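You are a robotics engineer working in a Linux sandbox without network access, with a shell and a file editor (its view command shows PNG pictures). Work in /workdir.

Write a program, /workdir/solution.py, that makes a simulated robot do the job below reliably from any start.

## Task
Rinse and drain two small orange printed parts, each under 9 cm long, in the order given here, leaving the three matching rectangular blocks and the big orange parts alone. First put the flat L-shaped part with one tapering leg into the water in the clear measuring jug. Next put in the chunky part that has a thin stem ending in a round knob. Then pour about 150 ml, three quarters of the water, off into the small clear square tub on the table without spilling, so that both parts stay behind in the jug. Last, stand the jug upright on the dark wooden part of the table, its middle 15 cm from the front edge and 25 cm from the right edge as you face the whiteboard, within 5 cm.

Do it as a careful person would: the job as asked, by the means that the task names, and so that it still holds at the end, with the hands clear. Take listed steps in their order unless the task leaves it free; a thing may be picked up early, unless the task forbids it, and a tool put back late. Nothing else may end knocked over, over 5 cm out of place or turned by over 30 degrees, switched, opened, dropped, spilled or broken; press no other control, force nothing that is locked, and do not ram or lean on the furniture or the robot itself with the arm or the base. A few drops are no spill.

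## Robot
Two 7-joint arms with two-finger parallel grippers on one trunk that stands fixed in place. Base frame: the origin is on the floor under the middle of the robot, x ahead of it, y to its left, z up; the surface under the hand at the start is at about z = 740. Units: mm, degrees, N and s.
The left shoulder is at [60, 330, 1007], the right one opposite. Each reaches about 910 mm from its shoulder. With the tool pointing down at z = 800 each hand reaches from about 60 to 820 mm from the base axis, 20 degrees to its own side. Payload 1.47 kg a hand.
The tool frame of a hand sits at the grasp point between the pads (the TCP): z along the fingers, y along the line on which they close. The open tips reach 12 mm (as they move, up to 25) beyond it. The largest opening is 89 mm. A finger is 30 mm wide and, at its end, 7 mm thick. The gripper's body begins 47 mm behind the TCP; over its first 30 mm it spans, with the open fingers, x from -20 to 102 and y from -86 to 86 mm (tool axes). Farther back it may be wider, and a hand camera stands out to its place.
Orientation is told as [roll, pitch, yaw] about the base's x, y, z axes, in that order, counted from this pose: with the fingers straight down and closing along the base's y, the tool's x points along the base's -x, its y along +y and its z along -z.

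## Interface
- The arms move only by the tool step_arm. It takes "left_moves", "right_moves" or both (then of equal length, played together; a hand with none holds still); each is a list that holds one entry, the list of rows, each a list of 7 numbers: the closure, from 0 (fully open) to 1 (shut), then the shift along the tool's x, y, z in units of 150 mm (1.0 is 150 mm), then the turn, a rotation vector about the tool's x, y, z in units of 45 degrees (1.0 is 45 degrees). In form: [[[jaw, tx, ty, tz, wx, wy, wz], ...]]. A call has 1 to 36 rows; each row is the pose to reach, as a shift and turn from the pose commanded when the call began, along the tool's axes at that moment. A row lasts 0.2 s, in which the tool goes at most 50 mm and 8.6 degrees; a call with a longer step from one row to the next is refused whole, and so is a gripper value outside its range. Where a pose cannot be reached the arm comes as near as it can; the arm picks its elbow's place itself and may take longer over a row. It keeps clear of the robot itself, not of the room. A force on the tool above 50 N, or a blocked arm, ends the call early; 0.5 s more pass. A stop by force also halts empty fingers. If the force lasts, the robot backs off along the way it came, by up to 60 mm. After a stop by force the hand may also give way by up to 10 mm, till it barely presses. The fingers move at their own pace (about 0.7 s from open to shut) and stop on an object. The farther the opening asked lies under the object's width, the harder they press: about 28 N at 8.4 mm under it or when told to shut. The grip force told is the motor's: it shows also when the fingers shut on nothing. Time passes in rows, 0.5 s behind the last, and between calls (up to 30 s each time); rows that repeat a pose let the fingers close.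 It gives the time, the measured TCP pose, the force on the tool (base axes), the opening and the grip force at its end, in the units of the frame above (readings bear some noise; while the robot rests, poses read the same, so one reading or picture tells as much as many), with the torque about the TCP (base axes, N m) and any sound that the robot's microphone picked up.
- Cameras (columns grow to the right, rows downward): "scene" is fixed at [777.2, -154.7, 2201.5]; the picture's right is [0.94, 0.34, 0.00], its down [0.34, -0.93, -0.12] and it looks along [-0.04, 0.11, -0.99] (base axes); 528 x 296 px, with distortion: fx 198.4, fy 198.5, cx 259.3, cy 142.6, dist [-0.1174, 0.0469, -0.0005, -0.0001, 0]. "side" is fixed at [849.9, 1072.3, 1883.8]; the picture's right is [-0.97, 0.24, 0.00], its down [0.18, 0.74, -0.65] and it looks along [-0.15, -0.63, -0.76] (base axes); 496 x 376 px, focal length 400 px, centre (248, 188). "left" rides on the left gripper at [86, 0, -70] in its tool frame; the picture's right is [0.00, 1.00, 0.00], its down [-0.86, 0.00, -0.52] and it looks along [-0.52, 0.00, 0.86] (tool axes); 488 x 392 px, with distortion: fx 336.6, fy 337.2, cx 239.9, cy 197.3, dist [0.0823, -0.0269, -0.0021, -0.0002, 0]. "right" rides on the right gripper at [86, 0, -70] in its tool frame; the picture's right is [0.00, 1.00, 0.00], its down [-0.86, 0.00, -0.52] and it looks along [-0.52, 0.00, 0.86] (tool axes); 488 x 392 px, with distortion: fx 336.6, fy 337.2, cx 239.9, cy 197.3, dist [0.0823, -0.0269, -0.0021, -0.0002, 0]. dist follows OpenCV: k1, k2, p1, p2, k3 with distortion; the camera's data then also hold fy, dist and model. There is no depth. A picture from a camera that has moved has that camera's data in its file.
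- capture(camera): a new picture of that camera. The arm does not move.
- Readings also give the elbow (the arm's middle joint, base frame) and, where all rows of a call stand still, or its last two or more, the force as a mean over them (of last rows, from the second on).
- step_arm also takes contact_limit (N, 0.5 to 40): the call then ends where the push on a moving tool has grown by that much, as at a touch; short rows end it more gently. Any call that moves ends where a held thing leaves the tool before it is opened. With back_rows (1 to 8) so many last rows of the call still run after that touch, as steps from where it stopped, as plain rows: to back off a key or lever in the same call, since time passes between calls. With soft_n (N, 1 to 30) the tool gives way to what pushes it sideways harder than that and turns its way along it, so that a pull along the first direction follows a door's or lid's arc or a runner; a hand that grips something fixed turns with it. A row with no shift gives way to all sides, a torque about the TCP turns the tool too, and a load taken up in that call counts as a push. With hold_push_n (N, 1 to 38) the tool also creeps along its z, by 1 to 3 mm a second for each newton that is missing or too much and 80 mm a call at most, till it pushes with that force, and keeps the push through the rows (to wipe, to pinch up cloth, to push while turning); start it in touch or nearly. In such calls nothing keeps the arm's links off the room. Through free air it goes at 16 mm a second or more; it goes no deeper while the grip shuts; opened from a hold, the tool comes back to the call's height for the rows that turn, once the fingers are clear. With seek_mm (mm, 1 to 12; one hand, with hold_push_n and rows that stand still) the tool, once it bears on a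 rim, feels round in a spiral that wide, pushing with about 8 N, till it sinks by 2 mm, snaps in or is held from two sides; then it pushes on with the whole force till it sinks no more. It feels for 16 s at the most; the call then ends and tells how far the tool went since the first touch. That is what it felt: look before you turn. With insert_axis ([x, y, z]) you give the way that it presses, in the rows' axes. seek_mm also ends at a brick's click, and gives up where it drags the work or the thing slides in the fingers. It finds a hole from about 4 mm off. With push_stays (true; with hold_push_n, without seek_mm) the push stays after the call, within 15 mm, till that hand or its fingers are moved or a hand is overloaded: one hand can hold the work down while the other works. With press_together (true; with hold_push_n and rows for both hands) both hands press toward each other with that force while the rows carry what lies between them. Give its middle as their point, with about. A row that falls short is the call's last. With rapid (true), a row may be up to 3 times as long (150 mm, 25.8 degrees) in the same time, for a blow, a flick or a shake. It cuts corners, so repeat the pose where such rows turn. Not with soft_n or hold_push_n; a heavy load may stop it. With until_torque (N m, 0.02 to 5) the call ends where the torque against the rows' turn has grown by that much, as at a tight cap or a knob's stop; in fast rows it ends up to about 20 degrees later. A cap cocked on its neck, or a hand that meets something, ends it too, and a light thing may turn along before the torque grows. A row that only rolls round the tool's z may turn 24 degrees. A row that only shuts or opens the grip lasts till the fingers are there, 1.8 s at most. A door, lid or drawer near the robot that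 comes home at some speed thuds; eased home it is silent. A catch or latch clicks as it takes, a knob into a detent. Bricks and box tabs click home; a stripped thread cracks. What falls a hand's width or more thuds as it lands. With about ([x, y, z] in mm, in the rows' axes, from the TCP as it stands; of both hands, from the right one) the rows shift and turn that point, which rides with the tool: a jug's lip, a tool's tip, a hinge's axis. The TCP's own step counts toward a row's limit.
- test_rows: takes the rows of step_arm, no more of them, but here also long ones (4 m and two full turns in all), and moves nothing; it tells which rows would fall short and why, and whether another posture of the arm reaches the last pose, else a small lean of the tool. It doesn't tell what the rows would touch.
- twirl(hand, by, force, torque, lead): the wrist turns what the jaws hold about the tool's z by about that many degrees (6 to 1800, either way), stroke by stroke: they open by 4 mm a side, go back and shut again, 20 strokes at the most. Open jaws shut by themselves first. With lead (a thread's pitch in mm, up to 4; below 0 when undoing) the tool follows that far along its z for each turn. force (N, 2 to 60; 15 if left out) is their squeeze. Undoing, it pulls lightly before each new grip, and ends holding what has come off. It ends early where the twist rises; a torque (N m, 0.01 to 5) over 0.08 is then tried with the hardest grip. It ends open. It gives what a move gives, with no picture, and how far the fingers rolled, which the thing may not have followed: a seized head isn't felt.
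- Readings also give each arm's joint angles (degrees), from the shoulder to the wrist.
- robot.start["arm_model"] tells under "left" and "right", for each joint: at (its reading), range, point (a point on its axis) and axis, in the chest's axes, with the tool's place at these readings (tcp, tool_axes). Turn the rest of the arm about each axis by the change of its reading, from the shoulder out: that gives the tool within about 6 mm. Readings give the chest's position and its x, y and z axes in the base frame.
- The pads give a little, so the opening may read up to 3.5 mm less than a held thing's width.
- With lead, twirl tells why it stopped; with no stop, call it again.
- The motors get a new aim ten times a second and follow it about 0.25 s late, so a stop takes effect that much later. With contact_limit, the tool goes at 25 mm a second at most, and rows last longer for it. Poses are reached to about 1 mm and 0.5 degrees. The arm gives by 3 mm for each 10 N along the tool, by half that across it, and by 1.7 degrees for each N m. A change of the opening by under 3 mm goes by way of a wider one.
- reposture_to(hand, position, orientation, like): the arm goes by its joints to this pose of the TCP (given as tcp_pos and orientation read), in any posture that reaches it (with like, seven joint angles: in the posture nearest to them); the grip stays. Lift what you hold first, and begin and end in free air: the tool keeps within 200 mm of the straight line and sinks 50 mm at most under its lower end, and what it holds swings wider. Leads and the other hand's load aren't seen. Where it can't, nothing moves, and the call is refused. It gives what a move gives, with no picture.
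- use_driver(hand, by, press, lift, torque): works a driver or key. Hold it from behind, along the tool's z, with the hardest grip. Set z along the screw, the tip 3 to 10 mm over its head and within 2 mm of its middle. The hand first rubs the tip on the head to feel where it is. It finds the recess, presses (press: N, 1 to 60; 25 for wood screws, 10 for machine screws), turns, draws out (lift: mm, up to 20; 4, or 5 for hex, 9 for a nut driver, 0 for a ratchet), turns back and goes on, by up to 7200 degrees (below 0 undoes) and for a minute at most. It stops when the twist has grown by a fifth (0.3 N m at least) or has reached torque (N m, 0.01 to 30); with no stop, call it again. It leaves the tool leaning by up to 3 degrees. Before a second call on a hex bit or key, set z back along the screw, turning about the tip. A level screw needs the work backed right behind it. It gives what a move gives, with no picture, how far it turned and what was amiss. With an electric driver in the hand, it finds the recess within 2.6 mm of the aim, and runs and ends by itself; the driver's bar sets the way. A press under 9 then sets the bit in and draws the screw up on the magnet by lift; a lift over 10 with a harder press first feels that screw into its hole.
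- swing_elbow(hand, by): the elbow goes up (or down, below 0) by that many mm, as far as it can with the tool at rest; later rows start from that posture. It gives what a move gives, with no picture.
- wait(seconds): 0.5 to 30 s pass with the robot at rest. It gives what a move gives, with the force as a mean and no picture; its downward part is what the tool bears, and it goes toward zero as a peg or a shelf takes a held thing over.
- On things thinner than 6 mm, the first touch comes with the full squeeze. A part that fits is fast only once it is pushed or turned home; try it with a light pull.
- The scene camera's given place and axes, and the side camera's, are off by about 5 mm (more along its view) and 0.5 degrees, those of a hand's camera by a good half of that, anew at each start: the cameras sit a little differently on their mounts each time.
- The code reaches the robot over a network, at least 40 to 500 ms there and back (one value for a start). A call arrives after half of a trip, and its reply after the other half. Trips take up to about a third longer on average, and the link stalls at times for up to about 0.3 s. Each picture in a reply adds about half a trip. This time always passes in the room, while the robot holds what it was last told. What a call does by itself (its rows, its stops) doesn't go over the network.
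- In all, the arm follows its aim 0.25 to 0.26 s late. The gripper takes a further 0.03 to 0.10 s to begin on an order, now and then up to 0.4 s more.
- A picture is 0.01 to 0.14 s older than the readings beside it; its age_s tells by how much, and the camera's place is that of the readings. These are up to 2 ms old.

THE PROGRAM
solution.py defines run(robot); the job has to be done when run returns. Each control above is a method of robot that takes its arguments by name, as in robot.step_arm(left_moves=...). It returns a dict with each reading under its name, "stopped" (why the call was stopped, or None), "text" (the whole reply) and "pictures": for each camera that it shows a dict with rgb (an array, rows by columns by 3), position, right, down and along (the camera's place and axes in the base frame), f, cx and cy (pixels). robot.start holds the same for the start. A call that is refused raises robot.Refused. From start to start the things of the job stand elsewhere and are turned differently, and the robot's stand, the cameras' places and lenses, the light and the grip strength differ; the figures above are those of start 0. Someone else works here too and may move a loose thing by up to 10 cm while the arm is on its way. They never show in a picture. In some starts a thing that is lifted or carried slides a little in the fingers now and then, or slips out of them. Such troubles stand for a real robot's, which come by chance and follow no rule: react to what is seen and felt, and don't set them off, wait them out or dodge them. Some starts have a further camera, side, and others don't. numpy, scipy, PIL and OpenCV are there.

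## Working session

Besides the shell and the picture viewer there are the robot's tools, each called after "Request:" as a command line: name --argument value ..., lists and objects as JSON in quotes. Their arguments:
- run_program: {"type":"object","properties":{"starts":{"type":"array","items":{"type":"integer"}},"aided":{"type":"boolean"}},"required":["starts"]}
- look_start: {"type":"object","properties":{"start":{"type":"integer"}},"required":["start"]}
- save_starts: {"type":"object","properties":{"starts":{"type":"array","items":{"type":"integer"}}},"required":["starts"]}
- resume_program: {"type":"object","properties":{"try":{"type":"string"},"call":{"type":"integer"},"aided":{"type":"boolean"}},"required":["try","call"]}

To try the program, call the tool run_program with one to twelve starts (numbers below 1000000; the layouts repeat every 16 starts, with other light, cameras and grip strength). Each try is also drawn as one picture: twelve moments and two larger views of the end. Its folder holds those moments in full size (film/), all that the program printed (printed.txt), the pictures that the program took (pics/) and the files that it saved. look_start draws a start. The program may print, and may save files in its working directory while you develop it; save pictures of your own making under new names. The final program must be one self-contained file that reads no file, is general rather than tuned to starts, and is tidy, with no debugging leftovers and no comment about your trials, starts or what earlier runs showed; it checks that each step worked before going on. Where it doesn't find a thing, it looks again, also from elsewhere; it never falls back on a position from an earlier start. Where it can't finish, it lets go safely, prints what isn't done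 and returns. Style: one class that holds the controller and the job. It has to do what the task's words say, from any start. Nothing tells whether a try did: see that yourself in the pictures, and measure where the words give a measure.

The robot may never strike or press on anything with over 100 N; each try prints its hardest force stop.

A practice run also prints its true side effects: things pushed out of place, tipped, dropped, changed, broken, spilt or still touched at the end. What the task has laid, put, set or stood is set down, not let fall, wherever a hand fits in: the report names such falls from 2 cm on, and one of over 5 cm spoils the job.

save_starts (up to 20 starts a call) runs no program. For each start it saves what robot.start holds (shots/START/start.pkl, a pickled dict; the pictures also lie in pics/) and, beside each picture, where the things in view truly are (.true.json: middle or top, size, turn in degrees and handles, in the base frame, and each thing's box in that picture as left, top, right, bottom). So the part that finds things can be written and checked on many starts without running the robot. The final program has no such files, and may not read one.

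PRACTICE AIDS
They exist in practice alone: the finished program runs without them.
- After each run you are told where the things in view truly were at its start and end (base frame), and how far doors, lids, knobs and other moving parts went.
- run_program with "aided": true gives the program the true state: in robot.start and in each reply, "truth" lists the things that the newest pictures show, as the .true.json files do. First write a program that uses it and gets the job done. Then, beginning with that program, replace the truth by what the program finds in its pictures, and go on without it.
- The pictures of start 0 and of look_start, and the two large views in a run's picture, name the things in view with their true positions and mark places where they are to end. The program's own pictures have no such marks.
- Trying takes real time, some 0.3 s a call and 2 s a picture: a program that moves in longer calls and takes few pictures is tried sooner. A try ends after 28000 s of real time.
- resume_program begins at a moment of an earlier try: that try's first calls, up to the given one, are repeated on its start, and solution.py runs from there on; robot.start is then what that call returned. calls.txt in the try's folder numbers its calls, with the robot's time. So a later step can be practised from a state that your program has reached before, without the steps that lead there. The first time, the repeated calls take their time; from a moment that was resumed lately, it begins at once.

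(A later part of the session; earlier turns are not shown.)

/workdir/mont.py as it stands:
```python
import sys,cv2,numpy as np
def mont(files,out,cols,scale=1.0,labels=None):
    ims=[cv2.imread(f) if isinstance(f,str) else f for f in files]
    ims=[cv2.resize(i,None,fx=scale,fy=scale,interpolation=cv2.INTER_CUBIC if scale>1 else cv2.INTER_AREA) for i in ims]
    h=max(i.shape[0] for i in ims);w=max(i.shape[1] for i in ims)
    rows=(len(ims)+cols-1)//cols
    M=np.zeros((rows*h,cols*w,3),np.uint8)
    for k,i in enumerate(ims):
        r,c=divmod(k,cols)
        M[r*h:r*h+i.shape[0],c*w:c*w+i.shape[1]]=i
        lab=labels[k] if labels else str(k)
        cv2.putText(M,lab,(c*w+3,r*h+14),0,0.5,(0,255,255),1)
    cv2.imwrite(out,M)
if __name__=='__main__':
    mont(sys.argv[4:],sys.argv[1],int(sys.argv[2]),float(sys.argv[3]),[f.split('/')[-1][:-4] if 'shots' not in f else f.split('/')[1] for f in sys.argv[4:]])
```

Request:
run_program --starts '[104,105,106,107,108,109,110,111,112,116,117,119]'

```text
start 104: the program ran to its end; ended at 339 s after 125 calls; force stops 0; side effects: none; picture: runs/037_start104/film.png
truly, at the start (base frame, mm): printed gripper finger middle [608.0, 322.0, 747.0], turned 4.0 degrees; measuring jug middle [420.0, -119.0, 812.0], turned 128.0 degrees; printed pivot arm middle [849.0, -128.0, 753.0], turned -90.0 degrees; empty parts tub middle [396.0, 66.0, 782.0], turned -51.0 degrees; work table top [713.0, 90.0, 740.0], turned -90.0 degrees
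truly, at the end (base frame, mm): printed gripper finger middle [356.0, -233.0, 801.0], turned 178.0 degrees; measuring jug middle [388.0, -273.0, 812.0], turned -52.0 degrees; printed pivot arm middle [367.0, -243.0, 777.0], turned 44.0 degrees; empty parts tub middle [396.0, 66.0, 782.0], turned -51.0 degrees; work table top [713.0, 90.0, 740.0], turned -90.0 degrees; cycloid disc middle [512.0, 380.0, 744.0], turned -90.0 degrees; harness wire middle [532.0, -671.0, 772.0]
truly, parts that move: block three brass insert slides from 0 (shut) to 4 (open) mm: 0 at the start, 0 to 0 on the way, 0 at the end; block two brass insert slides from 0 (shut) to 4 (open) mm: 0 at the start, 0 to 0 on the way, 0 at the end; block one brass insert slides from 0 (shut) to 4 (open) mm: 0 at the start, 0 to 0 on the way, 0 at the end; motor six rotor turns from 0 (shut) to 360 (open) degrees: 0 at the start, 0 to 0 on the way, 0 at the end; iron heat key slides from 0 (shut) to 2 (open) mm: -0 at the start, -0 to -0 on the way, -0 at the end; press carriage slides from 0 (shut) to 32 (open) mm: -0 at the start, -0 to -0 on the way, -0 at the end
The job is done. By weight, 148 ml were poured off.

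start 105: the program ran to its end; ended at 316 s after 116 calls; force stops 0; side effects: none; picture: runs/037_start105/film.png
truly, at the start (base frame, mm): printed gripper finger middle [715.0, 346.0, 747.0], turned -152.0 degrees; measuring jug middle [482.0, -75.0, 812.0], turned -90.0 degrees; printed pivot arm middle [690.0, -33.0, 753.0], turned -141.0 degrees; empty parts tub middle [448.0, 229.0, 782.0], turned -80.0 degrees; work table top [763.0, 140.0, 740.0], turned -90.0 degrees; signal wire middle [594.0, -66.0, 741.0]; signal wire middle [596.0, -64.0, 741.0]
truly, at the end (base frame, mm): printed gripper finger middle [453.0, -211.0, 759.0], turned -61.0 degrees; measuring jug middle [422.0, -223.0, 812.0], turned -150.0 degrees; printed pivot arm middle [431.0, -198.0, 783.0], turned 85.0 degrees; empty parts tub middle [448.0, 229.0, 782.0], turned -80.0 degrees; work table top [763.0, 140.0, 740.0], turned -90.0 degrees; cycloid disc middle [562.0, 430.0, 744.0], turned -90.0 degrees; harness wire middle [582.0, -621.0, 772.0]
truly, parts that move: block three brass insert slides from 0 (shut) to 4 (open) mm: 0 at the start, 0 to 0 on the way, 0 at the end; block two brass insert slides from 0 (shut) to 4 (open) mm: 0 at the start, 0 to 0 on the way, 0 at the end; block one brass insert slides from 0 (shut) to 4 (open) mm: 0 at the start, 0 to 0 on the way, 0 at the end; motor six rotor turns from 0 (shut) to 360 (open) degrees: 0 at the start, 0 to 0 on the way, 0 at the end
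The job is done. By weight, 149 ml were poured off.

start 106: the program ran to its end; ended at 335 s after 116 calls; force stops 0; side effects: none; picture: runs/037_start106/film.png
truly, at the start (base frame, mm): printed gripper finger middle [754.0, 336.0, 747.0], turned -80.0 degrees; measuring jug middle [482.0, -125.0, 812.0], turned -90.0 degrees; printed pivot arm middle [786.0, -158.0, 753.0], turned -105.0 degrees; empty parts tub middle [421.0, 183.0, 782.0], turned -121.0 degrees; work table top [763.0, 90.0, 740.0], turned -90.0 degrees; rubber stud cap middle [674.0, 626.0, 765.0], turned -176.0 degrees; reset lever middle [701.0, 628.0, 771.0], turned to 0.3 degrees (shut 0.0, open 35.0); trip button middle [711.0, 600.0, 776.0], slid to -0.0 (shut 0.0, open 3.0); circuit breaker middle [707.0, 616.0, 757.0], turned -176.0 degrees; rubber stud cap middle [741.0, 605.0, 765.0], turned -176.0 degrees; wrapped terminal strip middle [710.0, 498.0, 751.0], turned -179.0 degrees
truly, at the end (base frame, mm): printed gripper finger middle [401.0, -258.0, 764.0], turned -117.0 degrees; measuring jug middle [435.0, -273.0, 812.0], turned -29.0 degrees; printed pivot arm middle [406.0, -240.0, 797.0], turned -98.0 degrees; empty parts tub middle [421.0, 183.0, 782.0], turned -121.0 degrees; work table top [763.0, 90.0, 740.0], turned -90.0 degrees
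truly, parts that move: reset lever turns from 0 (shut) to 35 (open) degrees: 0.3 at the start, 0.3 to 0.3 on the way, 0.3 at the end; trip button slides from 0 (shut) to 3 (open) mm: -0 at the start, -0 to -0 on the way, -0 at the end; block three brass insert slides from 0 (shut) to 4 (open) mm: 0 at the start, 0 to 0 on the way, 0 at the end; block two brass insert slides from 0 (shut) to 4 (open) mm: 0 at the start, 0 to 0 on the way, 0 at the end; block one brass insert slides from 0 (shut) to 4 (open) mm: 0 at the start, 0 to 0 on the way, 0 at the end; motor six rotor turns from 0 (shut) to 360 (open) degrees: 0 at the start, 0 to 0 on the way, 0 at the end
The job is done. By weight, 152 ml were poured off.

start 107: the program ran to its end; ended at 390 s after 124 calls; force stops 0; side effects: none; picture: runs/037_start107/film.png
truly, at the start (base frame, mm): printed gripper finger middle [626.0, 292.0, 747.0], turned 179.0 degrees; measuring jug middle [482.0, -25.0, 812.0], turned -90.0 degrees; printed pivot arm middle [813.0, -64.0, 753.0], turned -29.0 degrees; empty parts tub middle [444.0, 191.0, 782.0], turned -16.0 degrees; work table top [763.0, 190.0, 740.0], turned -90.0 degrees; block two brass insert middle [550.0, 235.0, 757.0], slid to 0.0 (shut 0.0, open 4.0); block one brass insert middle [550.0, 300.0, 757.0], slid to 0.0 (shut 0.0, open 4.0); block three brass insert middle [550.0, 170.0, 757.0], slid to 0.0 (shut 0.0, open 4.0); printed mount block middle [550.0, 235.0, 748.0], turned -95.0 degrees; printed mount block middle [550.0, 300.0, 748.0], turned -86.0 degrees; printed mount block middle [550.0, 170.0, 748.0], turned -87.0 degrees; new ring bearing middle [562.0, 390.0, 743.0], turned -90.0 degrees
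truly, at the end (base frame, mm): printed gripper finger middle [423.0, -142.0, 759.0], turned 11.0 degrees; measuring jug middle [416.0, -176.0, 812.0], turned -110.0 degrees; printed pivot arm middle [440.0, -165.0, 777.0], turned 3.0 degrees; empty parts tub middle [444.0, 191.0, 782.0], turned -16.0 degrees; work table top [763.0, 190.0, 740.0], turned -90.0 degrees; harness wire middle [582.0, -571.0, 772.0]; cycloid disc middle [562.0, 480.0, 744.0], turned -90.0 degrees; harness wire middle [568.0, -576.0, 756.0]; harness wire middle [593.0, -595.0, 772.0]
truly, parts that move: block two brass insert slides from 0 (shut) to 4 (open) mm: 0 at the start, 0 to 0 on the way, 0 at the end; block one brass insert slides from 0 (shut) to 4 (open) mm: 0 at the start, 0 to 0 on the way, 0 at the end; block three brass insert slides from 0 (shut) to 4 (open) mm: 0 at the start, 0 to 0 on the way, 0 at the end; motor six rotor turns from 0 (shut) to 360 (open) degrees: 0 at the start, 0 to 0 on the way, 0 at the end
The job is done. By weight, 148 ml were poured off.

start 108: the program ran to its end; ended at 371 s after 128 calls; force stops 0; side effects: none; picture: runs/037_start108/film.png
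truly, at the start (base frame, mm): printed gripper finger middle [647.0, 353.0, 747.0], turned 132.0 degrees; measuring jug middle [432.0, -75.0, 812.0], turned -90.0 degrees; printed pivot arm middle [789.0, -96.0, 753.0], turned 154.0 degrees; empty parts tub middle [404.0, 84.0, 782.0], turned 169.0 degrees; work table top [713.0, 140.0, 740.0], turned -90.0 degrees; block three brass insert middle [500.0, 120.0, 757.0], slid to 0.0 (shut 0.0, open 4.0); block two brass insert middle [500.0, 185.0, 757.0], slid to 0.0 (shut 0.0, open 4.0); printed mount block middle [500.0, 120.0, 748.0], turned -87.0 degrees; printed mount block middle [500.0, 185.0, 748.0], turned -95.0 degrees; block one brass insert middle [500.0, 250.0, 757.0], slid to 0.0 (shut 0.0, open 4.0); printed mount block middle [500.0, 250.0, 748.0], turned -86.0 degrees
truly, at the end (base frame, mm): printed gripper finger middle [408.0, -205.0, 763.0], turned 89.0 degrees; measuring jug middle [376.0, -221.0, 812.0], turned -130.0 degrees; printed pivot arm middle [386.0, -215.0, 757.0], turned -150.0 degrees; empty parts tub middle [404.0, 84.0, 782.0], turned 169.0 degrees; work table top [713.0, 140.0, 740.0], turned -90.0 degrees; cycloid disc middle [512.0, 430.0, 744.0], turned -90.0 degrees; harness wire middle [532.0, -621.0, 772.0]; harness wire middle [543.0, -645.0, 772.0]; harness wire middle [518.0, -626.0, 756.0]; harness wire middle [542.0, -609.0, 755.0]; heat shrink pack middle [667.0, -690.0, 872.0], turned -90.0 degrees; harness wire middle [540.0, -657.0, 767.0]; new ring bearing middle [512.0, 340.0, 743.0], turned -90.0 degrees
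truly, parts that move: block three brass insert slides from 0 (shut) to 4 (open) mm: 0 at the start, 0 to 0 on the way, 0 at the end; block two brass insert slides from 0 (shut) to 4 (open) mm: 0 at the start, 0 to 0 on the way, 0 at the end; block one brass insert slides from 0 (shut) to 4 (open) mm: 0 at the start, 0 to 0 on the way, 0 at the end; motor six rotor turns from 0 (shut) to 360 (open) degrees: 0 at the start, 0 to 0 on the way, 0 at the end; iron heat key slides from 0 (shut) to 2 (open) mm: -0 at the start, -0 to -0 on the way, -0 at the end; press carriage slides from 0 (shut) to 32 (open) mm: -0 at the start, -0 to -0 on the way, -0 at the end
The job is done. By weight, 150 ml were poured off.

start 109: the program ran to its end; ended at 329 s after 115 calls; force stops 0; side effects: none; picture: runs/037_start109/film.png
truly, at the start (base frame, mm): printed gripper finger middle [629.0, 372.0, 747.0], turned 6.0 degrees; measuring jug middle [418.0, 3.0, 812.0], turned 67.0 degrees; printed pivot arm middle [658.0, 18.0, 753.0], turned 23.0 degrees; empty parts tub middle [370.0, 160.0, 782.0], turned 179.0 degrees; work table top [713.0, 190.0, 740.0], turned -90.0 degrees; block two brass insert middle [500.0, 235.0, 757.0], slid to 0.0 (shut 0.0, open 4.0); block three brass insert middle [500.0, 170.0, 757.0], slid to 0.0 (shut 0.0, open 4.0); block one brass insert middle [500.0, 300.0, 757.0], slid to 0.0 (shut 0.0, open 4.0); printed mount block middle [500.0, 235.0, 748.0], turned -95.0 degrees; printed mount block middle [500.0, 170.0, 748.0], turned -87.0 degrees; printed mount block middle [500.0, 300.0, 748.0], turned -86.0 degrees; new ring bearing middle [512.0, 390.0, 743.0], turned -90.0 degrees
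truly, at the end (base frame, mm): printed gripper finger middle [407.0, -135.0, 798.0], turned 148.0 degrees; measuring jug middle [378.0, -177.0, 812.0], turned -113.0 degrees; printed pivot arm middle [395.0, -149.0, 767.0], turned 141.0 degrees; empty parts tub middle [370.0, 160.0, 782.0], turned 179.0 degrees; work table top [713.0, 190.0, 740.0], turned -90.0 degrees; harness wire middle [532.0, -571.0, 772.0]; cycloid disc middle [512.0, 480.0, 744.0], turned -90.0 degrees; heat shrink pack middle [667.0, -640.0, 872.0], turned -90.0 degrees; harness wire middle [543.0, -595.0, 772.0]; harness wire middle [518.0, -576.0, 756.0]; harness wire middle [540.0, -607.0, 767.0]; harness wire middle [542.0, -559.0, 755.0]; new ring bearing middle [512.0, 390.0, 743.0], turned -90.0 degrees; harness wire middle [531.0, -649.0, 773.0]; block one brass insert middle [500.0, 300.0, 757.0], slid to 0.0 (shut 0.0, open 4.0)
truly, parts that move: block two brass insert slides from 0 (shut) to 4 (open) mm: 0 at the start, 0 to 0 on the way, 0 at the end; block three brass insert slides from 0 (shut) to 4 (open) mm: 0 at the start, 0 to 0 on the way, 0 at the end; block one brass insert slides from 0 (shut) to 4 (open) mm: 0 at the start, 0 to 0 on the way, 0 at the end; motor six rotor turns from 0 (shut) to 360 (open) degrees: 0 at the start, 0 to 0 on the way, 0 at the end; iron heat key slides from 0 (shut) to 2 (open) mm: -0 at the start, -0 to -0 on the way, -0 at the end
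The job is done. By weight, 150 ml were poured off.

start 110: the program ran to its end; ended at 387 s after 143 calls; force stops 0; side effects: none; picture: runs/037_start110/film.png
truly, at the start (base frame, mm): printed gripper finger middle [663.0, 214.0, 747.0], turned 150.0 degrees; measuring jug middle [425.0, -120.0, 812.0], turned 62.0 degrees; printed pivot arm middle [632.0, -116.0, 753.0], turned 12.0 degrees; empty parts tub middle [398.0, 228.0, 782.0], turned -49.0 degrees; work table top [713.0, 90.0, 740.0], turned -90.0 degrees; rubber stud cap middle [624.0, 626.0, 765.0], turned -176.0 degrees; reset lever middle [651.0, 628.0, 771.0], turned to 0.3 degrees (shut 0.0, open 35.0); trip button middle [661.0, 600.0, 776.0], slid to -0.0 (shut 0.0, open 3.0); circuit breaker middle [657.0, 616.0, 757.0], turned -176.0 degrees; rubber stud cap middle [691.0, 605.0, 765.0], turned -176.0 degrees; signal wire middle [544.0, -116.0, 741.0]; signal wire middle [546.0, -114.0, 741.0]; wrapped terminal strip middle [660.0, 498.0, 751.0], turned -179.0 degrees
truly, at the end (base frame, mm): printed gripper finger middle [360.0, -287.0, 766.0], turned 153.0 degrees; measuring jug middle [385.0, -265.0, 812.0], turned 63.0 degrees; printed pivot arm middle [382.0, -292.0, 778.0], turned 14.0 degrees; empty parts tub middle [398.0, 228.0, 782.0], turned -49.0 degrees; work table top [713.0, 90.0, 740.0], turned -90.0 degrees; cycloid disc middle [512.0, 380.0, 744.0], turned -90.0 degrees; harness wire middle [532.0, -671.0, 772.0]
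truly, parts that move: reset lever turns from 0 (shut) to 35 (open) degrees: 0.3 at the start, 0.3 to 0.3 on the way, 0.3 at the end; trip button slides from 0 (shut) to 3 (open) mm: -0 at the start, -0 to -0 on the way, -0 at the end; block three brass insert slides from 0 (shut) to 4 (open) mm: 0 at the start, 0 to 0 on the way, 0 at the end; block two brass insert slides from 0 (shut) to 4 (open) mm: 0 at the start, 0 to 0 on the way, 0 at the end; block one brass insert slides from 0 (shut) to 4 (open) mm: 0 at the start, 0 to 0 on the way, 0 at the end; motor six rotor turns from 0 (shut) to 360 (open) degrees: 0 at the start, 0 to 0 on the way, 0 at the end; iron heat key slides from 0 (shut) to 2 (open) mm: -0 at the start, -0 to -0 on the way, -0 at the end
The job is done. By weight, 144 ml were poured off.
The jug slipped out of the hand on the way and may have splashed.

start 111: the program ran to its end; ended at 355 s after 129 calls; force stops 0; side effects: none; picture: runs/037_start111/film.png
truly, at the start (base frame, mm): printed gripper finger middle [747.0, 271.0, 747.0], turned 29.0 degrees; measuring jug middle [532.0, -75.0, 812.0], turned -90.0 degrees; printed pivot arm middle [826.0, -111.0, 753.0], turned 97.0 degrees; empty parts tub middle [464.0, 86.0, 782.0], turned 137.0 degrees; work table top [813.0, 140.0, 740.0], turned -90.0 degrees
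truly, at the end (base frame, mm): printed gripper finger middle [440.0, -217.0, 775.0], turned 15.0 degrees; measuring jug middle [481.0, -225.0, 812.0], turned -50.0 degrees; printed pivot arm middle [480.0, -193.0, 780.0], turned 47.0 degrees; empty parts tub middle [464.0, 86.0, 782.0], turned 137.0 degrees; work table top [813.0, 140.0, 740.0], turned -90.0 degrees
truly, parts that move: block three brass insert slides from 0 (shut) to 4 (open) mm: 0 at the start, 0 to 0 on the way, 0 at the end; block two brass insert slides from 0 (shut) to 4 (open) mm: 0 at the start, 0 to 0 on the way, 0 at the end; block one brass insert slides from 0 (shut) to 4 (open) mm: 0 at the start, 0 to 0 on the way, 0 at the end; motor six rotor turns from 0 (shut) to 360 (open) degrees: 0 at the start, 0 to 0 on the way, 0 at the end
The job is done. By weight, 148 ml were poured off.

start 112: the program ran to its end; ended at 379 s after 128 calls; force stops 0; side effects: none; picture: runs/037_start112/film.png
truly, at the start (base frame, mm): printed gripper finger middle [684.0, 448.0, 747.0], turned -92.0 degrees; measuring jug middle [482.0, -25.0, 812.0], turned -90.0 degrees; printed pivot arm middle [679.0, 2.0, 753.0], turned -21.0 degrees; empty parts tub middle [457.0, 135.0, 782.0], turned -2.0 degrees; work table top [763.0, 190.0, 740.0], turned -90.0 degrees; block two brass insert middle [550.0, 235.0, 757.0], slid to 0.0 (shut 0.0, open 4.0); printed mount block middle [550.0, 235.0, 748.0], turned -95.0 degrees; block three brass insert middle [550.0, 170.0, 757.0], slid to 0.0 (shut 0.0, open 4.0); printed mount block middle [550.0, 300.0, 748.0], turned -86.0 degrees; printed mount block middle [550.0, 170.0, 748.0], turned -87.0 degrees; new ring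 bearing middle [562.0, 390.0, 743.0], turned -90.0 degrees
truly, at the end (base frame, mm): printed gripper finger middle [454.0, -131.0, 785.0], turned 129.0 degrees; measuring jug middle [422.0, -169.0, 812.0], turned -109.0 degrees; printed pivot arm middle [415.0, -139.0, 777.0], turned 25.0 degrees; empty parts tub middle [457.0, 135.0, 782.0], turned -2.0 degrees; work table top [763.0, 190.0, 740.0], turned -90.0 degrees; harness wire middle [582.0, -571.0, 772.0]; cycloid disc middle [562.0, 480.0, 744.0], turned -90.0 degrees; harness wire middle [568.0, -576.0, 756.0]; harness wire middle [593.0, -595.0, 772.0]
truly, parts that move: block two brass insert slides from 0 (shut) to 4 (open) mm: 0 at the start, 0 to 0 on the way, 0 at the end; block three brass insert slides from 0 (shut) to 4 (open) mm: 0 at the start, 0 to 0 on the way, 0 at the end; block one brass insert slides from 0 (shut) to 4 (open) mm: 0 at the start, 0 to 0 on the way, 0 at the end; motor six rotor turns from 0 (shut) to 360 (open) degrees: 0 at the start, 0 to 0 on the way, 0 at the end
The job is done. By weight, 147 ml were poured off.

start 116: the program ran to its end; ended at 403 s after 132 calls; force stops 0; side effects: none; picture: runs/037_start116/film.png
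truly, at the start (base frame, mm): printed gripper finger middle [666.0, 213.0, 747.0], turned -8.0 degrees; measuring jug middle [462.0, -121.0, 812.0], turned 135.0 degrees; printed pivot arm middle [694.0, -127.0, 753.0], turned -103.0 degrees; empty parts tub middle [415.0, 41.0, 782.0], turned -6.0 degrees; work table top [763.0, 90.0, 740.0], turned -90.0 degrees
truly, at the end (base frame, mm): printed gripper finger middle [407.0, -242.0, 761.0], turned 81.0 degrees; measuring jug middle [430.0, -272.0, 812.0], turned -65.0 degrees; printed pivot arm middle [439.0, -246.0, 777.0], turned 47.0 degrees; empty parts tub middle [415.0, 41.0, 782.0], turned -6.0 degrees; work table top [763.0, 90.0, 740.0], turned -90.0 degrees
truly, parts that move: block three brass insert slides from 0 (shut) to 4 (open) mm: 0 at the start, 0 to 0 on the way, 0 at the end; block two brass insert slides from 0 (shut) to 4 (open) mm: 0 at the start, 0 to 0 on the way, 0 at the end; block one brass insert slides from 0 (shut) to 4 (open) mm: 0 at the start, 0 to 0 on the way, 0 at the end; motor six rotor turns from 0 (shut) to 360 (open) degrees: 0 at the start, 0 to 0 on the way, 0 at the end
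The job is done. By weight, 147 ml were poured off.

start 117: the program ran to its end; ended at 397 s after 145 calls; force stops 0; side effects: none; picture: runs/037_start117/film.png
truly, at the start (base frame, mm): printed gripper finger middle [699.0, 187.0, 747.0], turned -64.0 degrees; measuring jug middle [482.0, -125.0, 812.0], turned -90.0 degrees; printed pivot arm middle [762.0, -188.0, 753.0], turned 162.0 degrees; empty parts tub middle [467.0, 218.0, 782.0], turned 82.0 degrees; work table top [763.0, 90.0, 740.0], turned -90.0 degrees
truly, at the end (base frame, mm): printed gripper finger middle [434.0, -270.0, 751.0], turned -19.0 degrees; measuring jug middle [436.0, -268.0, 812.0], turned 10.0 degrees; printed pivot arm middle [412.0, -271.0, 766.0], turned -114.0 degrees; empty parts tub middle [467.0, 218.0, 782.0], turned 82.0 degrees; work table top [763.0, 90.0, 740.0], turned -90.0 degrees
truly, parts that move: block one brass insert slides from 0 (shut) to 4 (open) mm: 0 at the start, 0 to 0 on the way, 0 at the end; block two brass insert slides from 0 (shut) to 4 (open) mm: 0 at the start, 0 to 0 on the way, 0 at the end; block three brass insert slides from 0 (shut) to 4 (open) mm: 0 at the start, 0 to 0 on the way, 0 at the end; motor six rotor turns from 0 (shut) to 360 (open) degrees: 0 at the start, 0 to 0 on the way, 0 at the end
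The job is done. By weight, 151 ml were poured off.

start 119: the program ran to its end; ended at 383 s after 132 calls; force stops 0; side effects: none; picture: runs/037_start119/film.png
truly, at the start (base frame, mm): printed gripper finger middle [744.0, 389.0, 747.0], turned 132.0 degrees; measuring jug middle [483.0, -25.0, 812.0], turned -90.0 degrees; printed pivot arm middle [695.0, 46.0, 753.0], turned -23.0 degrees; empty parts tub middle [453.0, 117.0, 782.0], turned -75.0 degrees; work table top [762.0, 190.0, 740.0], turned -90.0 degrees; signal wire middle [594.0, -16.0, 741.0]; signal wire middle [596.0, -14.0, 741.0]
truly, at the end (base frame, mm): printed gripper finger middle [472.0, -143.0, 792.0], turned -70.0 degrees; measuring jug middle [431.0, -175.0, 812.0], turned -130.0 degrees; printed pivot arm middle [452.0, -151.0, 767.0], turned 126.0 degrees; empty parts tub middle [453.0, 117.0, 782.0], turned -75.0 degrees; work table top [762.0, 190.0, 740.0], turned -90.0 degrees; harness wire middle [582.0, -571.0, 772.0]; cycloid disc middle [562.0, 480.0, 744.0], turned -90.0 degrees; harness wire middle [568.0, -576.0, 756.0]; harness wire middle [593.0, -595.0, 772.0]
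truly, parts that move: block three brass insert slides from 0 (shut) to 4 (open) mm: 0 at the start, 0 to 0 on the way, 0 at the end; block two brass insert slides from 0 (shut) to 4 (open) mm: 0 at the start, 0 to 0 on the way, 0 at the end; block one brass insert slides from 0 (shut) to 4 (open) mm: 0 at the start, 0 to 0 on the way, 0 at the end; motor six rotor turns from 0 (shut) to 360 (open) degrees: 0 at the start, 0 to 0 on the way, 0 at the end
The job is done. By weight, 146 ml were poured off.
```

```bash
cd /workdir && cmp solution.py final_037.py && echo same && wc -l solution.py && ls runs | tail -14 && for s in 104 105 106 107 108 109 110 111 112 116 117 119; do echo "== $s"; cat runs/037_start$s/printed.txt; done
```

```text
same
1323 solution.py
036_start88
036_start89
037_start104
037_start105
037_start106
037_start107
037_start108
037_start109
037_start110
037_start111
037_start112
037_start116
037_start117
037_start119
== 104
The job is done. By weight, 148 ml were poured off.
== 105
The job is done. By weight, 149 ml were poured off.
== 106
The job is done. By weight, 152 ml were poured off.
== 107
The job is done. By weight, 148 ml were poured off.
== 108
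The job is done. By weight, 150 ml were poured off.
== 109
The job is done. By weight, 150 ml were poured off.
== 110
The job is done. By weight, 144 ml were poured off.
The jug slipped out of the hand on the way and may have splashed.
== 111
The job is done. By weight, 148 ml were poured off.
== 112
The job is done. By weight, 147 ml were poured off.
== 116
The job is done. By weight, 147 ml were poured off.
== 117
The job is done. By weight, 151 ml were poured off.
== 119
The job is done. By weight, 146 ml were poured off.
```

View /workdir/runs/037_start110/film.png

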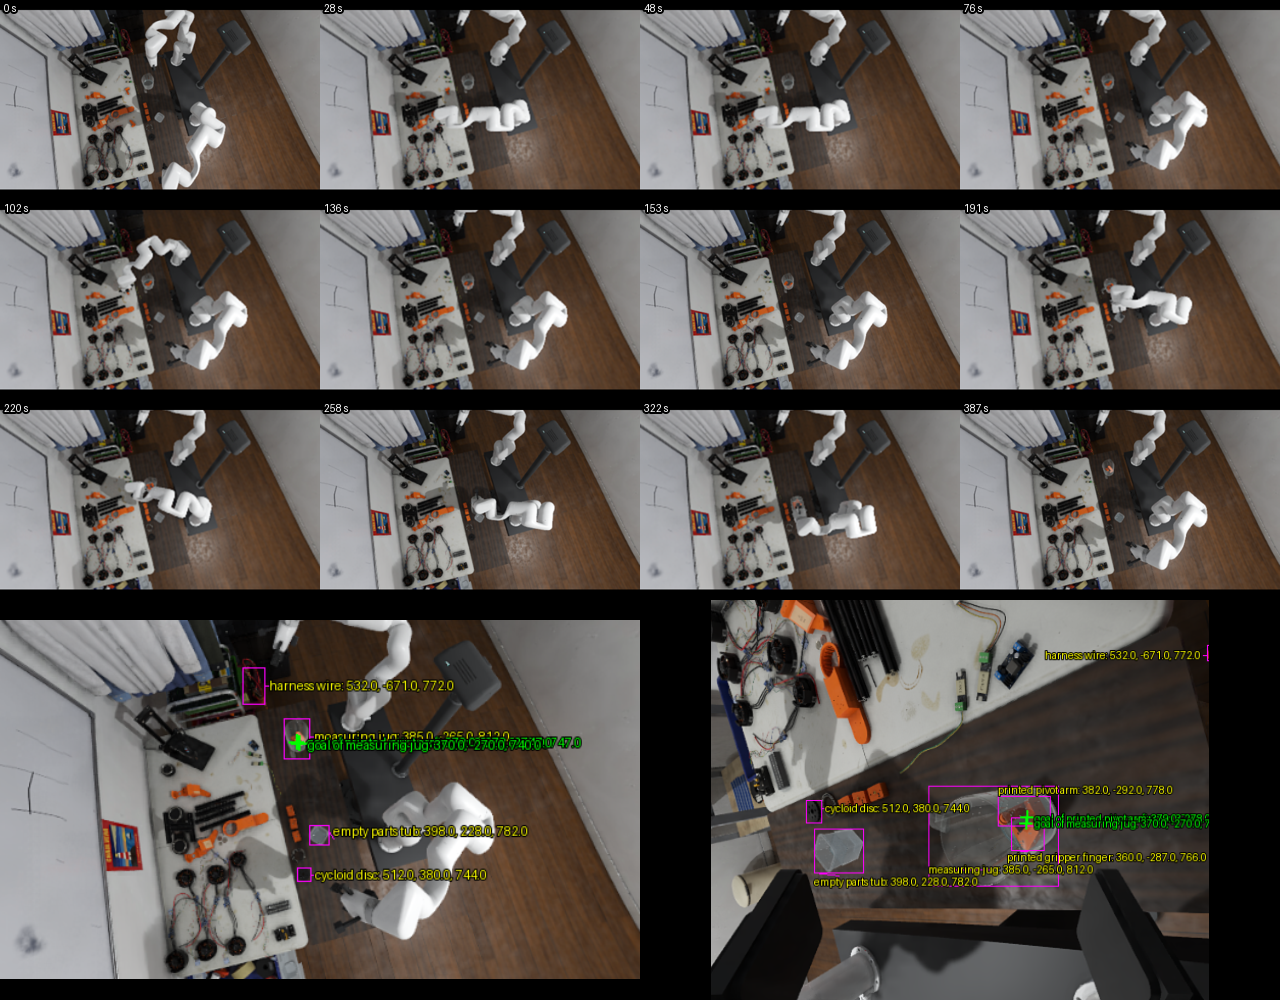

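```bash
cd /workdir && ls runs/037_start110 && cat u3.py && cut -c1-170 runs/037_start110/calls.txt | sed -n 55,175p; ls runs/037_start110/pics | grep png | tr '\n' ' '
```

```text
calls.txt
film
film.png
pics
printed.txt
solution.py
import sys,glob,cv2
from mont import mont
fs=[f for f in sorted(glob.glob(f'runs/{sys.argv[1]}/pics/*t.png')) if int(sys.argv[2])<=int(f.split('/')[-1][:3])<=int(sys.argv[3])]
mont([cv2.imread(f) for f in fs],'v/s.png',int(sys.argv[4]),float(sys.argv[5]),[f.split('/')[-1][:5] for f in fs])
55 138.1 s step_arm
56 138.2 s capture
57 140.7 s reposture_to
58 140.9 s capture
59 144.5 s step_arm
60 144.6 s capture
61 152.7 s step_arm
62 152.8 s capture
63 153.2 s capture
64 153.5 s capture
65 158.5 s step_arm
66 163.8 s step_arm
67 163.9 s capture
68 165.9 s step_arm
69 170.0 s step_arm
70 171.4 s step_arm
71 171.6 s capture
72 174.4 s step_arm
73 176.5 s wait
74 179.0 s step_arm
75 179.1 s capture
76 180.0 s capture
77 180.5 s capture
78 184.0 s step_arm
79 185.7 s step_arm
80 188.1 s step_arm
81 189.2 s step_arm
82 191.2 s reposture_to
83 191.3 s capture
84 194.1 s reposture_to
85 194.2 s capture
86 196.9 s capture
87 197.4 s capture
88 197.8 s capture
89 201.4 s step_arm
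90 206.1 s step_arm
91 206.2 s capture
92 208.8 s step_arm
93 213.1 s step_arm
94 215.1 s step_arm
95 215.2 s capture
96 217.9 s step_arm
97 220.0 s wait
98 222.5 s step_arm
99 222.6 s capture
100 223.4 s capture
101 223.9 s capture
102 230.1 s step_arm
103 230.2 s capture
104 231.2 s capture
105 231.6 s capture
106 236.7 s step_arm
107 257.4 s wait
108 257.5 s capture
109 257.9 s capture
110 258.3 s capture
111 263.8 s step_arm
112 268.6 s step_arm
113 271.3 s wait
114 283.9 s wait
115 284.1 s capture
116 287.8 s step_arm
117 290.5 s wait
118 303.1 s wait
119 303.3 s capture
120 307.2 s step_arm
121 309.8 s wait
122 322.5 s wait
123 322.6 s capture
124 325.5 s step_arm
125 328.2 s wait
126 340.8 s wait
127 347.9 s step_arm
128 355.0 s step_arm
129 355.2 s capture
130 360.5 s step_arm
131 360.6 s capture
132 364.2 s step_arm
133 364.3 s capture
134 368.0 s step_arm
135 369.2 s step_arm
136 371.7 s step_arm
137 372.8 s step_arm
138 374.7 s step_arm
139 378.8 s step_arm
140 378.9 s capture
141 383.6 s step_arm
142 383.7 s capture
143 387.2 s reposture_to
000_left.png 000_right.png 000_scene.png 000_side.png 004_left.png 006_left.png 009_left.png 011_left.png 014_left.png 019_left.png 030_left.png 033_left.png 040_left.png 044_right.png 049_right.png 059_right.png 062_right.png 069_right.png 072_right.png 074_right.png 076_right.png 079_right.png 082_right.png 083_scene.png 084_side.png 088_left.png 092_left.png 097_left.png 098_right.png 099_scene.png 106_left.png 108_left.png 109_right.png 110_scene.png 111_side.png 114_left.png 119_left.png 124_left.png 125_right.png 126_scene.png 128_left.png 129_right.png 130_scene.png 134_right.png 135_scene.png 136_left.png 142_left.png 147_left.png 152_left.png 159_left.png 162_left.png 164_left.png 171_left.png 174_left.png 
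```

```bash
cd /workdir && grep -n "def \|slipped" solution.py
```

```text
73:def unit(vector):
78:def turn(axis, degrees):
85:def shift(vector):
92:def standing(x, y, yaw):
97:def apply(pose, points):
101:def heading(vector):
105:def wrap(degrees):
109:def apart(a, b):
114:def gap(a, b):
120:def blend(a, b, share):
128:def around(pose, reach):
133:def tool_pose(place, azimuth, lean=0.0):
138:def viewing_pose(eye, target, azimuth):
149:def tilt_of(pose):
153:def middle_of(jug):
157:def beneath(jug):
162:def off_tub(jug, tub):
167:def lifted(jug, tub):
172:def slide(a, b):
177:def pouring_pose(tub, azimuth, tilt):
185:def carrying_path(start, end, swing, steps=8):
196:def project(picture, points):
210:def on_level(picture, pixel, height):
218:def rounded(x, y, half_x, half_y, radius, steps=4):
226:def disc(x, y, radius, steps=10):
230:def solid(*levels):
235:def printed_part(name, *prisms):
253:def resting_poses(corners):
266:def rest_of(part, pose):
271:def pinches(points):
318:def sample(image, pixels, outside=0.0):
324:def flatten(picture, image, pose, half, step):
331:def log_colours(picture, blur):
335:def climb(score, sizes):
343:def nudge(pose, values):
348:def find_corner(picture):
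354:    def mean(flat, x0, x1, y0, y1):
372:def silhouette(picture, bodies, pose, spacing):
398:def softened(picture, figure, place, blur):
404:def edge_support(picture, figure, blur, points, normals):
411:def fit_outline(picture, figure, bodies, pose, blurs=(3.0, 1.2), yaw_step=2):
416:    def support(values):
429:def search_outline(picture, figure, bodies, poses, places):
442:def ranked(matches):
446:def cheapest(choices):
450:def places_in(picture, low, high):
457:def paleness(picture):
462:def channels(picture):
466:def orange(picture, purity=0.5):
473:def deep_orange(picture):
480:def covered_by(picture, bodies, pose, margin=0):
489:def find_vessel(picture, vessel, low, high, expected=()):
505:def match_part(picture, mask, bodies, pose):
512:def find_part(picture, part, rests, low, high):
527:def find_grip(picture, tool, grip, known=()):
532:    def changed(values):
535:    def support(held, blur):
552:def clutter_round(picture, part, pose):
559:def orange_in(picture, vessel, radius):
569:    def __init__(self, robot):
591:    def pose(self, hand):
597:    def joints(self, hand):
600:    def opening(self, hand):
603:    def weigh(self, hand, seconds):
608:    def holds_something(self, hand):
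611:    def from_shoulder(self, hand, pose):
616:    def other(hand):
621:    def forward(self, hand, joints):
635:    def solve(self, hand, poses, joints, rounds, centring=0.0):
653:    def strain(self, hand, joints, places):
668:    def clearance(self, points):
679:    def postures(self, hand, poses):
690:    def track(self, hand, joints, paths):
698:    def easiest(self, options, hands=HANDS):
718:    def rows(self, hand, poses):
725:    def step(self, hand, poses, **options):
733:    def move(self, hand, path, speed=220.0, spin=38.0, **options):
751:    def feel(self, hand, path, speed=25.0, **options):
755:    def set_opening(self, hand, width):
760:    def raised(self, hand, pose):
767:    def travel(self, hand, pose, joints=None):
787:    def reposture(self, hand, pose, joints):
797:    def park(self, hand):
803:    def go(self, hand, pose, joints=None):
811:    def look(self, camera):
814:    def views(self, views):
820:    def look_down(self, pose):
833:    def locate(self, vessel, near):
846:    def measure_jug(self):
853:    def measure_tub(self):
861:    def watch_tub(self, hand):
870:    def heed(self, name, in_place):
875:    def jug_is_still_there(self, hand):
880:    def is_in_sight(self, hand, picture, tub):
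888:    def tub_is_still_there(self, hand):
904:    def find_goal(self):
918:    def find(self, part, near, doubted):
934:    def plan_pinch(self, picture, part, pose, failed):
955:    def pinch(self, hand, grasp, width, opening):
964:    def release(self, hand, opening=None):
973:    def pick(self, part, near):
996:    def ways_into_jug(self, corners):
1007:    def lower_into_jug(self, hand, corners):
1019:    def put_in_jug(self, hand, corners):
1029:    def rinse(self, part, covered):
1041:    def plan_carry(self, hand, grip, joints, start, ending):
1058:    def plan_standing(self, hand, grip, joints, start, place):
1063:        def ending(azimuth):
1071:    def plan_pour(self, hand, grip, joints, start, place):
1076:        def ending(azimuth):
1085:    def ways_to_take_jug(self):
1099:    def plan_hold(self, plan_on, places):
1115:    def handover_place(self, goal):
1122:    def take_jug(self, hand, grip, joints):
1138:    def held_jug(self, hand):
1141:    def note_grip(self, hand):
1155:    def grip_is_firm(self, hand):
1161:    def carry(self, hand, path, speed=120.0):
1167:    def lower_jug(self, hand, pose):
1180:    def leave_jug(self, hand):
1185:    def stand_jug(self, hand, places):
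1203:    def move_jug(self, places):
1213:    def tip(self, hand, azimuth, tilt, rate):
1220:    def bring_to_tub(self, hand, next_place):
1237:    def pour(self, hand, next_place):
1256:    def drain(self, goal):
1280:    def settle_jug(self, goal, set_down):
1290:    def report(self, covered):
1300:    def do_job(self):
1318:            print("The jug slipped out of the hand on the way and may have splashed.")
1322:def run(robot):
```

```bash
cd /workdir && python3 u3.py 037_start110 88 180 6 0.5 && cp v/s.png v/s110.png && sed -n 1120,1323p solution.py
```

```text
    # ------------------------------------------------------------------ holding the jug

    def take_jug(self, hand, grip, joints):
        """Grips the jug's handle and lifts it. Tells whether the hand bears it."""
        grasp, self.grip = self.jug @ grip, grip
        if not (self.go(hand, grasp @ shift([0, 0, -70]), joints) and self.jug_is_still_there(hand)):
            return False
        self.set_opening(hand, HANDLE_OPENING)
        if self.feel(hand, [grasp]) is None and abs(self.set_opening(hand, 0) - HANDLE_WIDTH) < 3.5:
            seen = find_grip(self.look(hand), self.pose(hand), grip)[1]
            self.first_grip = grip, (seen if slide(grip, seen) < MOST_SLIDE else grip)
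            self.move(hand, [shift(15 * UP) @ grasp], speed=20.0)
            if self.weigh(hand, 1.5) > 1.2 and self.carry(hand, [lifted(self.jug, self.tub)], speed=80.0):
                return True
            self.lower_jug(hand, self.jug)
        self.leave_jug(hand)
        return False

    def held_jug(self, hand):
        return self.pose(hand) @ np.linalg.inv(self.grip)

    def note_grip(self, hand):
        """Looks how the jug hangs in the hand, and notes it if that shows clearly.

        Tells whether it did show clearly, and whether the jug seems to sit about as it was taken.
        """
        taken, seen_then = self.first_grip
        seen_last = seen_then @ np.linalg.inv(taken) @ self.grip
        support, seen = find_grip(self.look(hand), self.pose(hand), taken, [seen_last])
        firm = slide(seen_then, seen) < MOST_SLIDE
        clear = support > (0.3 if firm else 0.5)
        if clear:
            self.grip = taken @ np.linalg.inv(seen_then) @ seen
        return clear, firm

    def grip_is_firm(self, hand):
        if not self.holds_something(hand):
            return False
        clear, firm = self.note_grip(hand)
        return firm if clear else self.heed("grip", firm)

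    def carry(self, hand, path, speed=120.0):
        """Takes the held jug through poses. Tells whether it got there."""
        if not self.holds_something(hand) or self.move(hand, np.array(path) @ self.grip, speed, spin=28.0):
            return False
        return self.holds_something(hand)

    def lower_jug(self, hand, pose):
        """Rights the held jug over a standing pose and lowers it to a touch. Tells whether it is on the table."""
        for height, speed in ((30, 25.0), (15, 25.0), (-30, 12.0), (-30, 12.0)):
            if self.holds_something(hand):
                self.note_grip(hand)
                self.feel(hand, [shift(height * UP) @ pose @ self.grip], speed)
            if not self.holds_something(hand):
                self.jug_has_fallen = True
                return False
            if height < 0 and apply(self.held_jug(hand), JUG["bodies"][0])[:, 2].min() < TABLE_Z + 18:
                return True
        return False

    def leave_jug(self, hand):
        self.set_opening(hand, HANDLE_OPENING)
        self.move(hand, [self.pose(hand) @ shift([0, 0, -60])], speed=60.0)
        self.set_opening(hand, FULL_OPENING)

    def stand_jug(self, hand, places):
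        """Sets the held jug down at the first of the places where that works, or else where it is, and lets go.

        A place that strains the arm is tried last. Tells whether the jug was on the table when the fingers opened.
        """
        set_down = False
        for most, place in itertools.product((3.3, 10), places):
            cost, path = self.plan_standing(hand, self.grip, self.joints(hand), self.held_jug(hand), place)
            if cost < most and self.carry(hand, path[1:-1]):
                set_down = self.lower_jug(hand, path[-1])
                if set_down:
                    break
                self.carry(hand, [path[-2]])
        set_down = set_down or self.lower_jug(hand, beneath(self.held_jug(hand)))
        self.jug = beneath(self.held_jug(hand))
        self.leave_jug(hand)
        return set_down

    def move_jug(self, places):
        """Takes the measured jug to the first of the places that a hand can reach. Tells whether it was set down."""
        hold = self.plan_hold(self.plan_standing, places)
        if hold is None:
            raise RuntimeError("no hand can take the jug by its handle")
        place, hand, grip, joints = hold
        return self.take_jug(hand, grip, joints) and self.stand_jug(hand, [place, middle_of(self.jug)])

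    # ------------------------------------------------------------------ pouring

    def tip(self, hand, azimuth, tilt, rate):
        """Tips the jug about its lip. Tells whether it got to that tilt."""
        now = tilt_of(self.held_jug(hand))
        tilts = np.linspace(now, tilt, int(abs(tilt - now) / 3) + 2)
        path = [pouring_pose(self.tub, azimuth, at) @ self.grip for at in tilts]
        return self.holds_something(hand) and self.feel(hand, path, spin=rate) is None

    def bring_to_tub(self, hand, next_place):
        """Carries the jug to the tub, tips it short of pouring and weighs it. Gives the spout's azimuth or None."""
        if not (self.grip_is_firm(hand) and self.tub_is_still_there(hand)):
            return None
        cost, path = self.plan_pour(hand, self.grip, self.joints(hand), self.held_jug(hand), next_place)
        if cost > 10 or not self.carry(hand, path[1:]) or not self.grip_is_firm(hand):
            return None
        azimuth = heading(path[-1][:3, 0])
        if self.tub_is_still_there(hand):
            if self.tip(hand, azimuth, DRY_TILT, 10.0):
                self.drained_weight = self.drained_weight or self.weigh(hand, 20.0) - POUR_ML * NEWTON_PER_ML
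                if self.tub_is_still_there(hand):
                    return azimuth
            self.tip(hand, azimuth, CARRY_TILT, 12.0)
        self.carry(hand, path[-2::-1])
        return None

    def pour(self, hand, next_place):
        """Pours into the tub in steps, weighing the jug after each. Tells whether no more is to be poured."""
        azimuth = self.bring_to_tub(hand, next_place)
        if azimuth is None:
            return False
        tilt = DRY_TILT
        for _ in range(14):
            if self.to_pour < 7 or not self.grip_is_firm(hand):
                break
            tilt = max(FIRST_TILT, tilt_of(self.held_jug(hand)) + np.clip(self.to_pour / ML_PER_DEGREE, 1, 4))
            if tilt > MOST_TILT or not self.tip(hand, azimuth, tilt, 2.5):
                break
            self.weigh(hand, 2.0)
            weight = self.weigh(hand, 12.0)
            if self.holds_something(hand):
                self.to_pour = (weight - self.drained_weight) / NEWTON_PER_ML
        self.tip(hand, azimuth, CARRY_TILT, 12.0)
        return self.to_pour < POUR_TOLERANCE or tilt > MOST_TILT

    def drain(self, goal):
        """Pours the water off into the tub and sets the jug down, at the goal if the same hand reaches that.

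        A jug that no hand can pour from is moved first. Tells whether it was set down at the end.
        """
        self.jug_in_the_way = False
        for _ in range(9):
            self.measure_tub()
            self.measure_jug()
            hold = self.plan_hold(self.plan_pour, [goal, self.handover_place(goal)])
            if hold is None:
                self.move_jug([self.handover_place(goal)])
                continue
            place, hand, grip, joints = hold
            self.watch_tub(hand)
            if self.take_jug(hand, grip, joints):
                if self.pour(hand, place):
                    return self.stand_jug(hand, [place, middle_of(self.jug)])
                under_way = apart(self.held_jug(hand), self.jug) > 50
                self.stand_jug(hand, [middle_of(self.jug), place] if under_way else [])
        raise RuntimeError("the water could not be poured off")

    # ------------------------------------------------------------------ the job

    def settle_jug(self, goal, set_down):
        """Sees that the jug has been set down at the goal, and does that if not. Gives the orange area in it."""
        for moves_left in range(5, -1, -1):
            area = self.measure_jug()
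            if set_down and np.linalg.norm(middle_of(self.jug) - goal) < GOAL_TOLERANCE:
                return area
            if moves_left:
                set_down = self.move_jug([goal, self.handover_place(goal)])
        raise RuntimeError("the jug could not be set down at its place")

    def report(self, covered):
        """Checks and prints the result, when orange things cover an area in the jug."""
        faults = []
        if abs(self.to_pour) > POUR_TOLERANCE:
            faults.append(f"the water poured off is not about {POUR_ML:.0f} ml")
        if covered < 900 or self.measure_tub() > 400:
            faults.append("the parts are not both in the jug")
        print(f"Not done as asked: {'; '.join(faults)}." if faults else "The job is done.",
              f"By weight, {POUR_ML - self.to_pour:.0f} ml were poured off.")

    def do_job(self):
        steps = [f"put {part['name']} into the jug" for part in PARTS]
        steps += ["pour the water off", "stand the jug at its place", "check the result"]
        try:
            covered = self.measure_jug()
            self.measure_tub()
            for part in PARTS:
                covered = self.rinse(part, covered)
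                steps.pop(0)
            goal = self.find_goal()
            set_down = self.drain(goal)
            steps.pop(0)
            covered = self.settle_jug(goal, set_down)
            steps.pop(0)
            self.report(covered)
        except RuntimeError as trouble:
            print(f"Stopped: {trouble}. Not done: {'; '.join(steps)}.")
        if self.jug_has_fallen:
            print("The jug slipped out of the hand on the way and may have splashed.")
        self.park(self.working)


def run(robot):
    JugRinser(robot).do_job()
```

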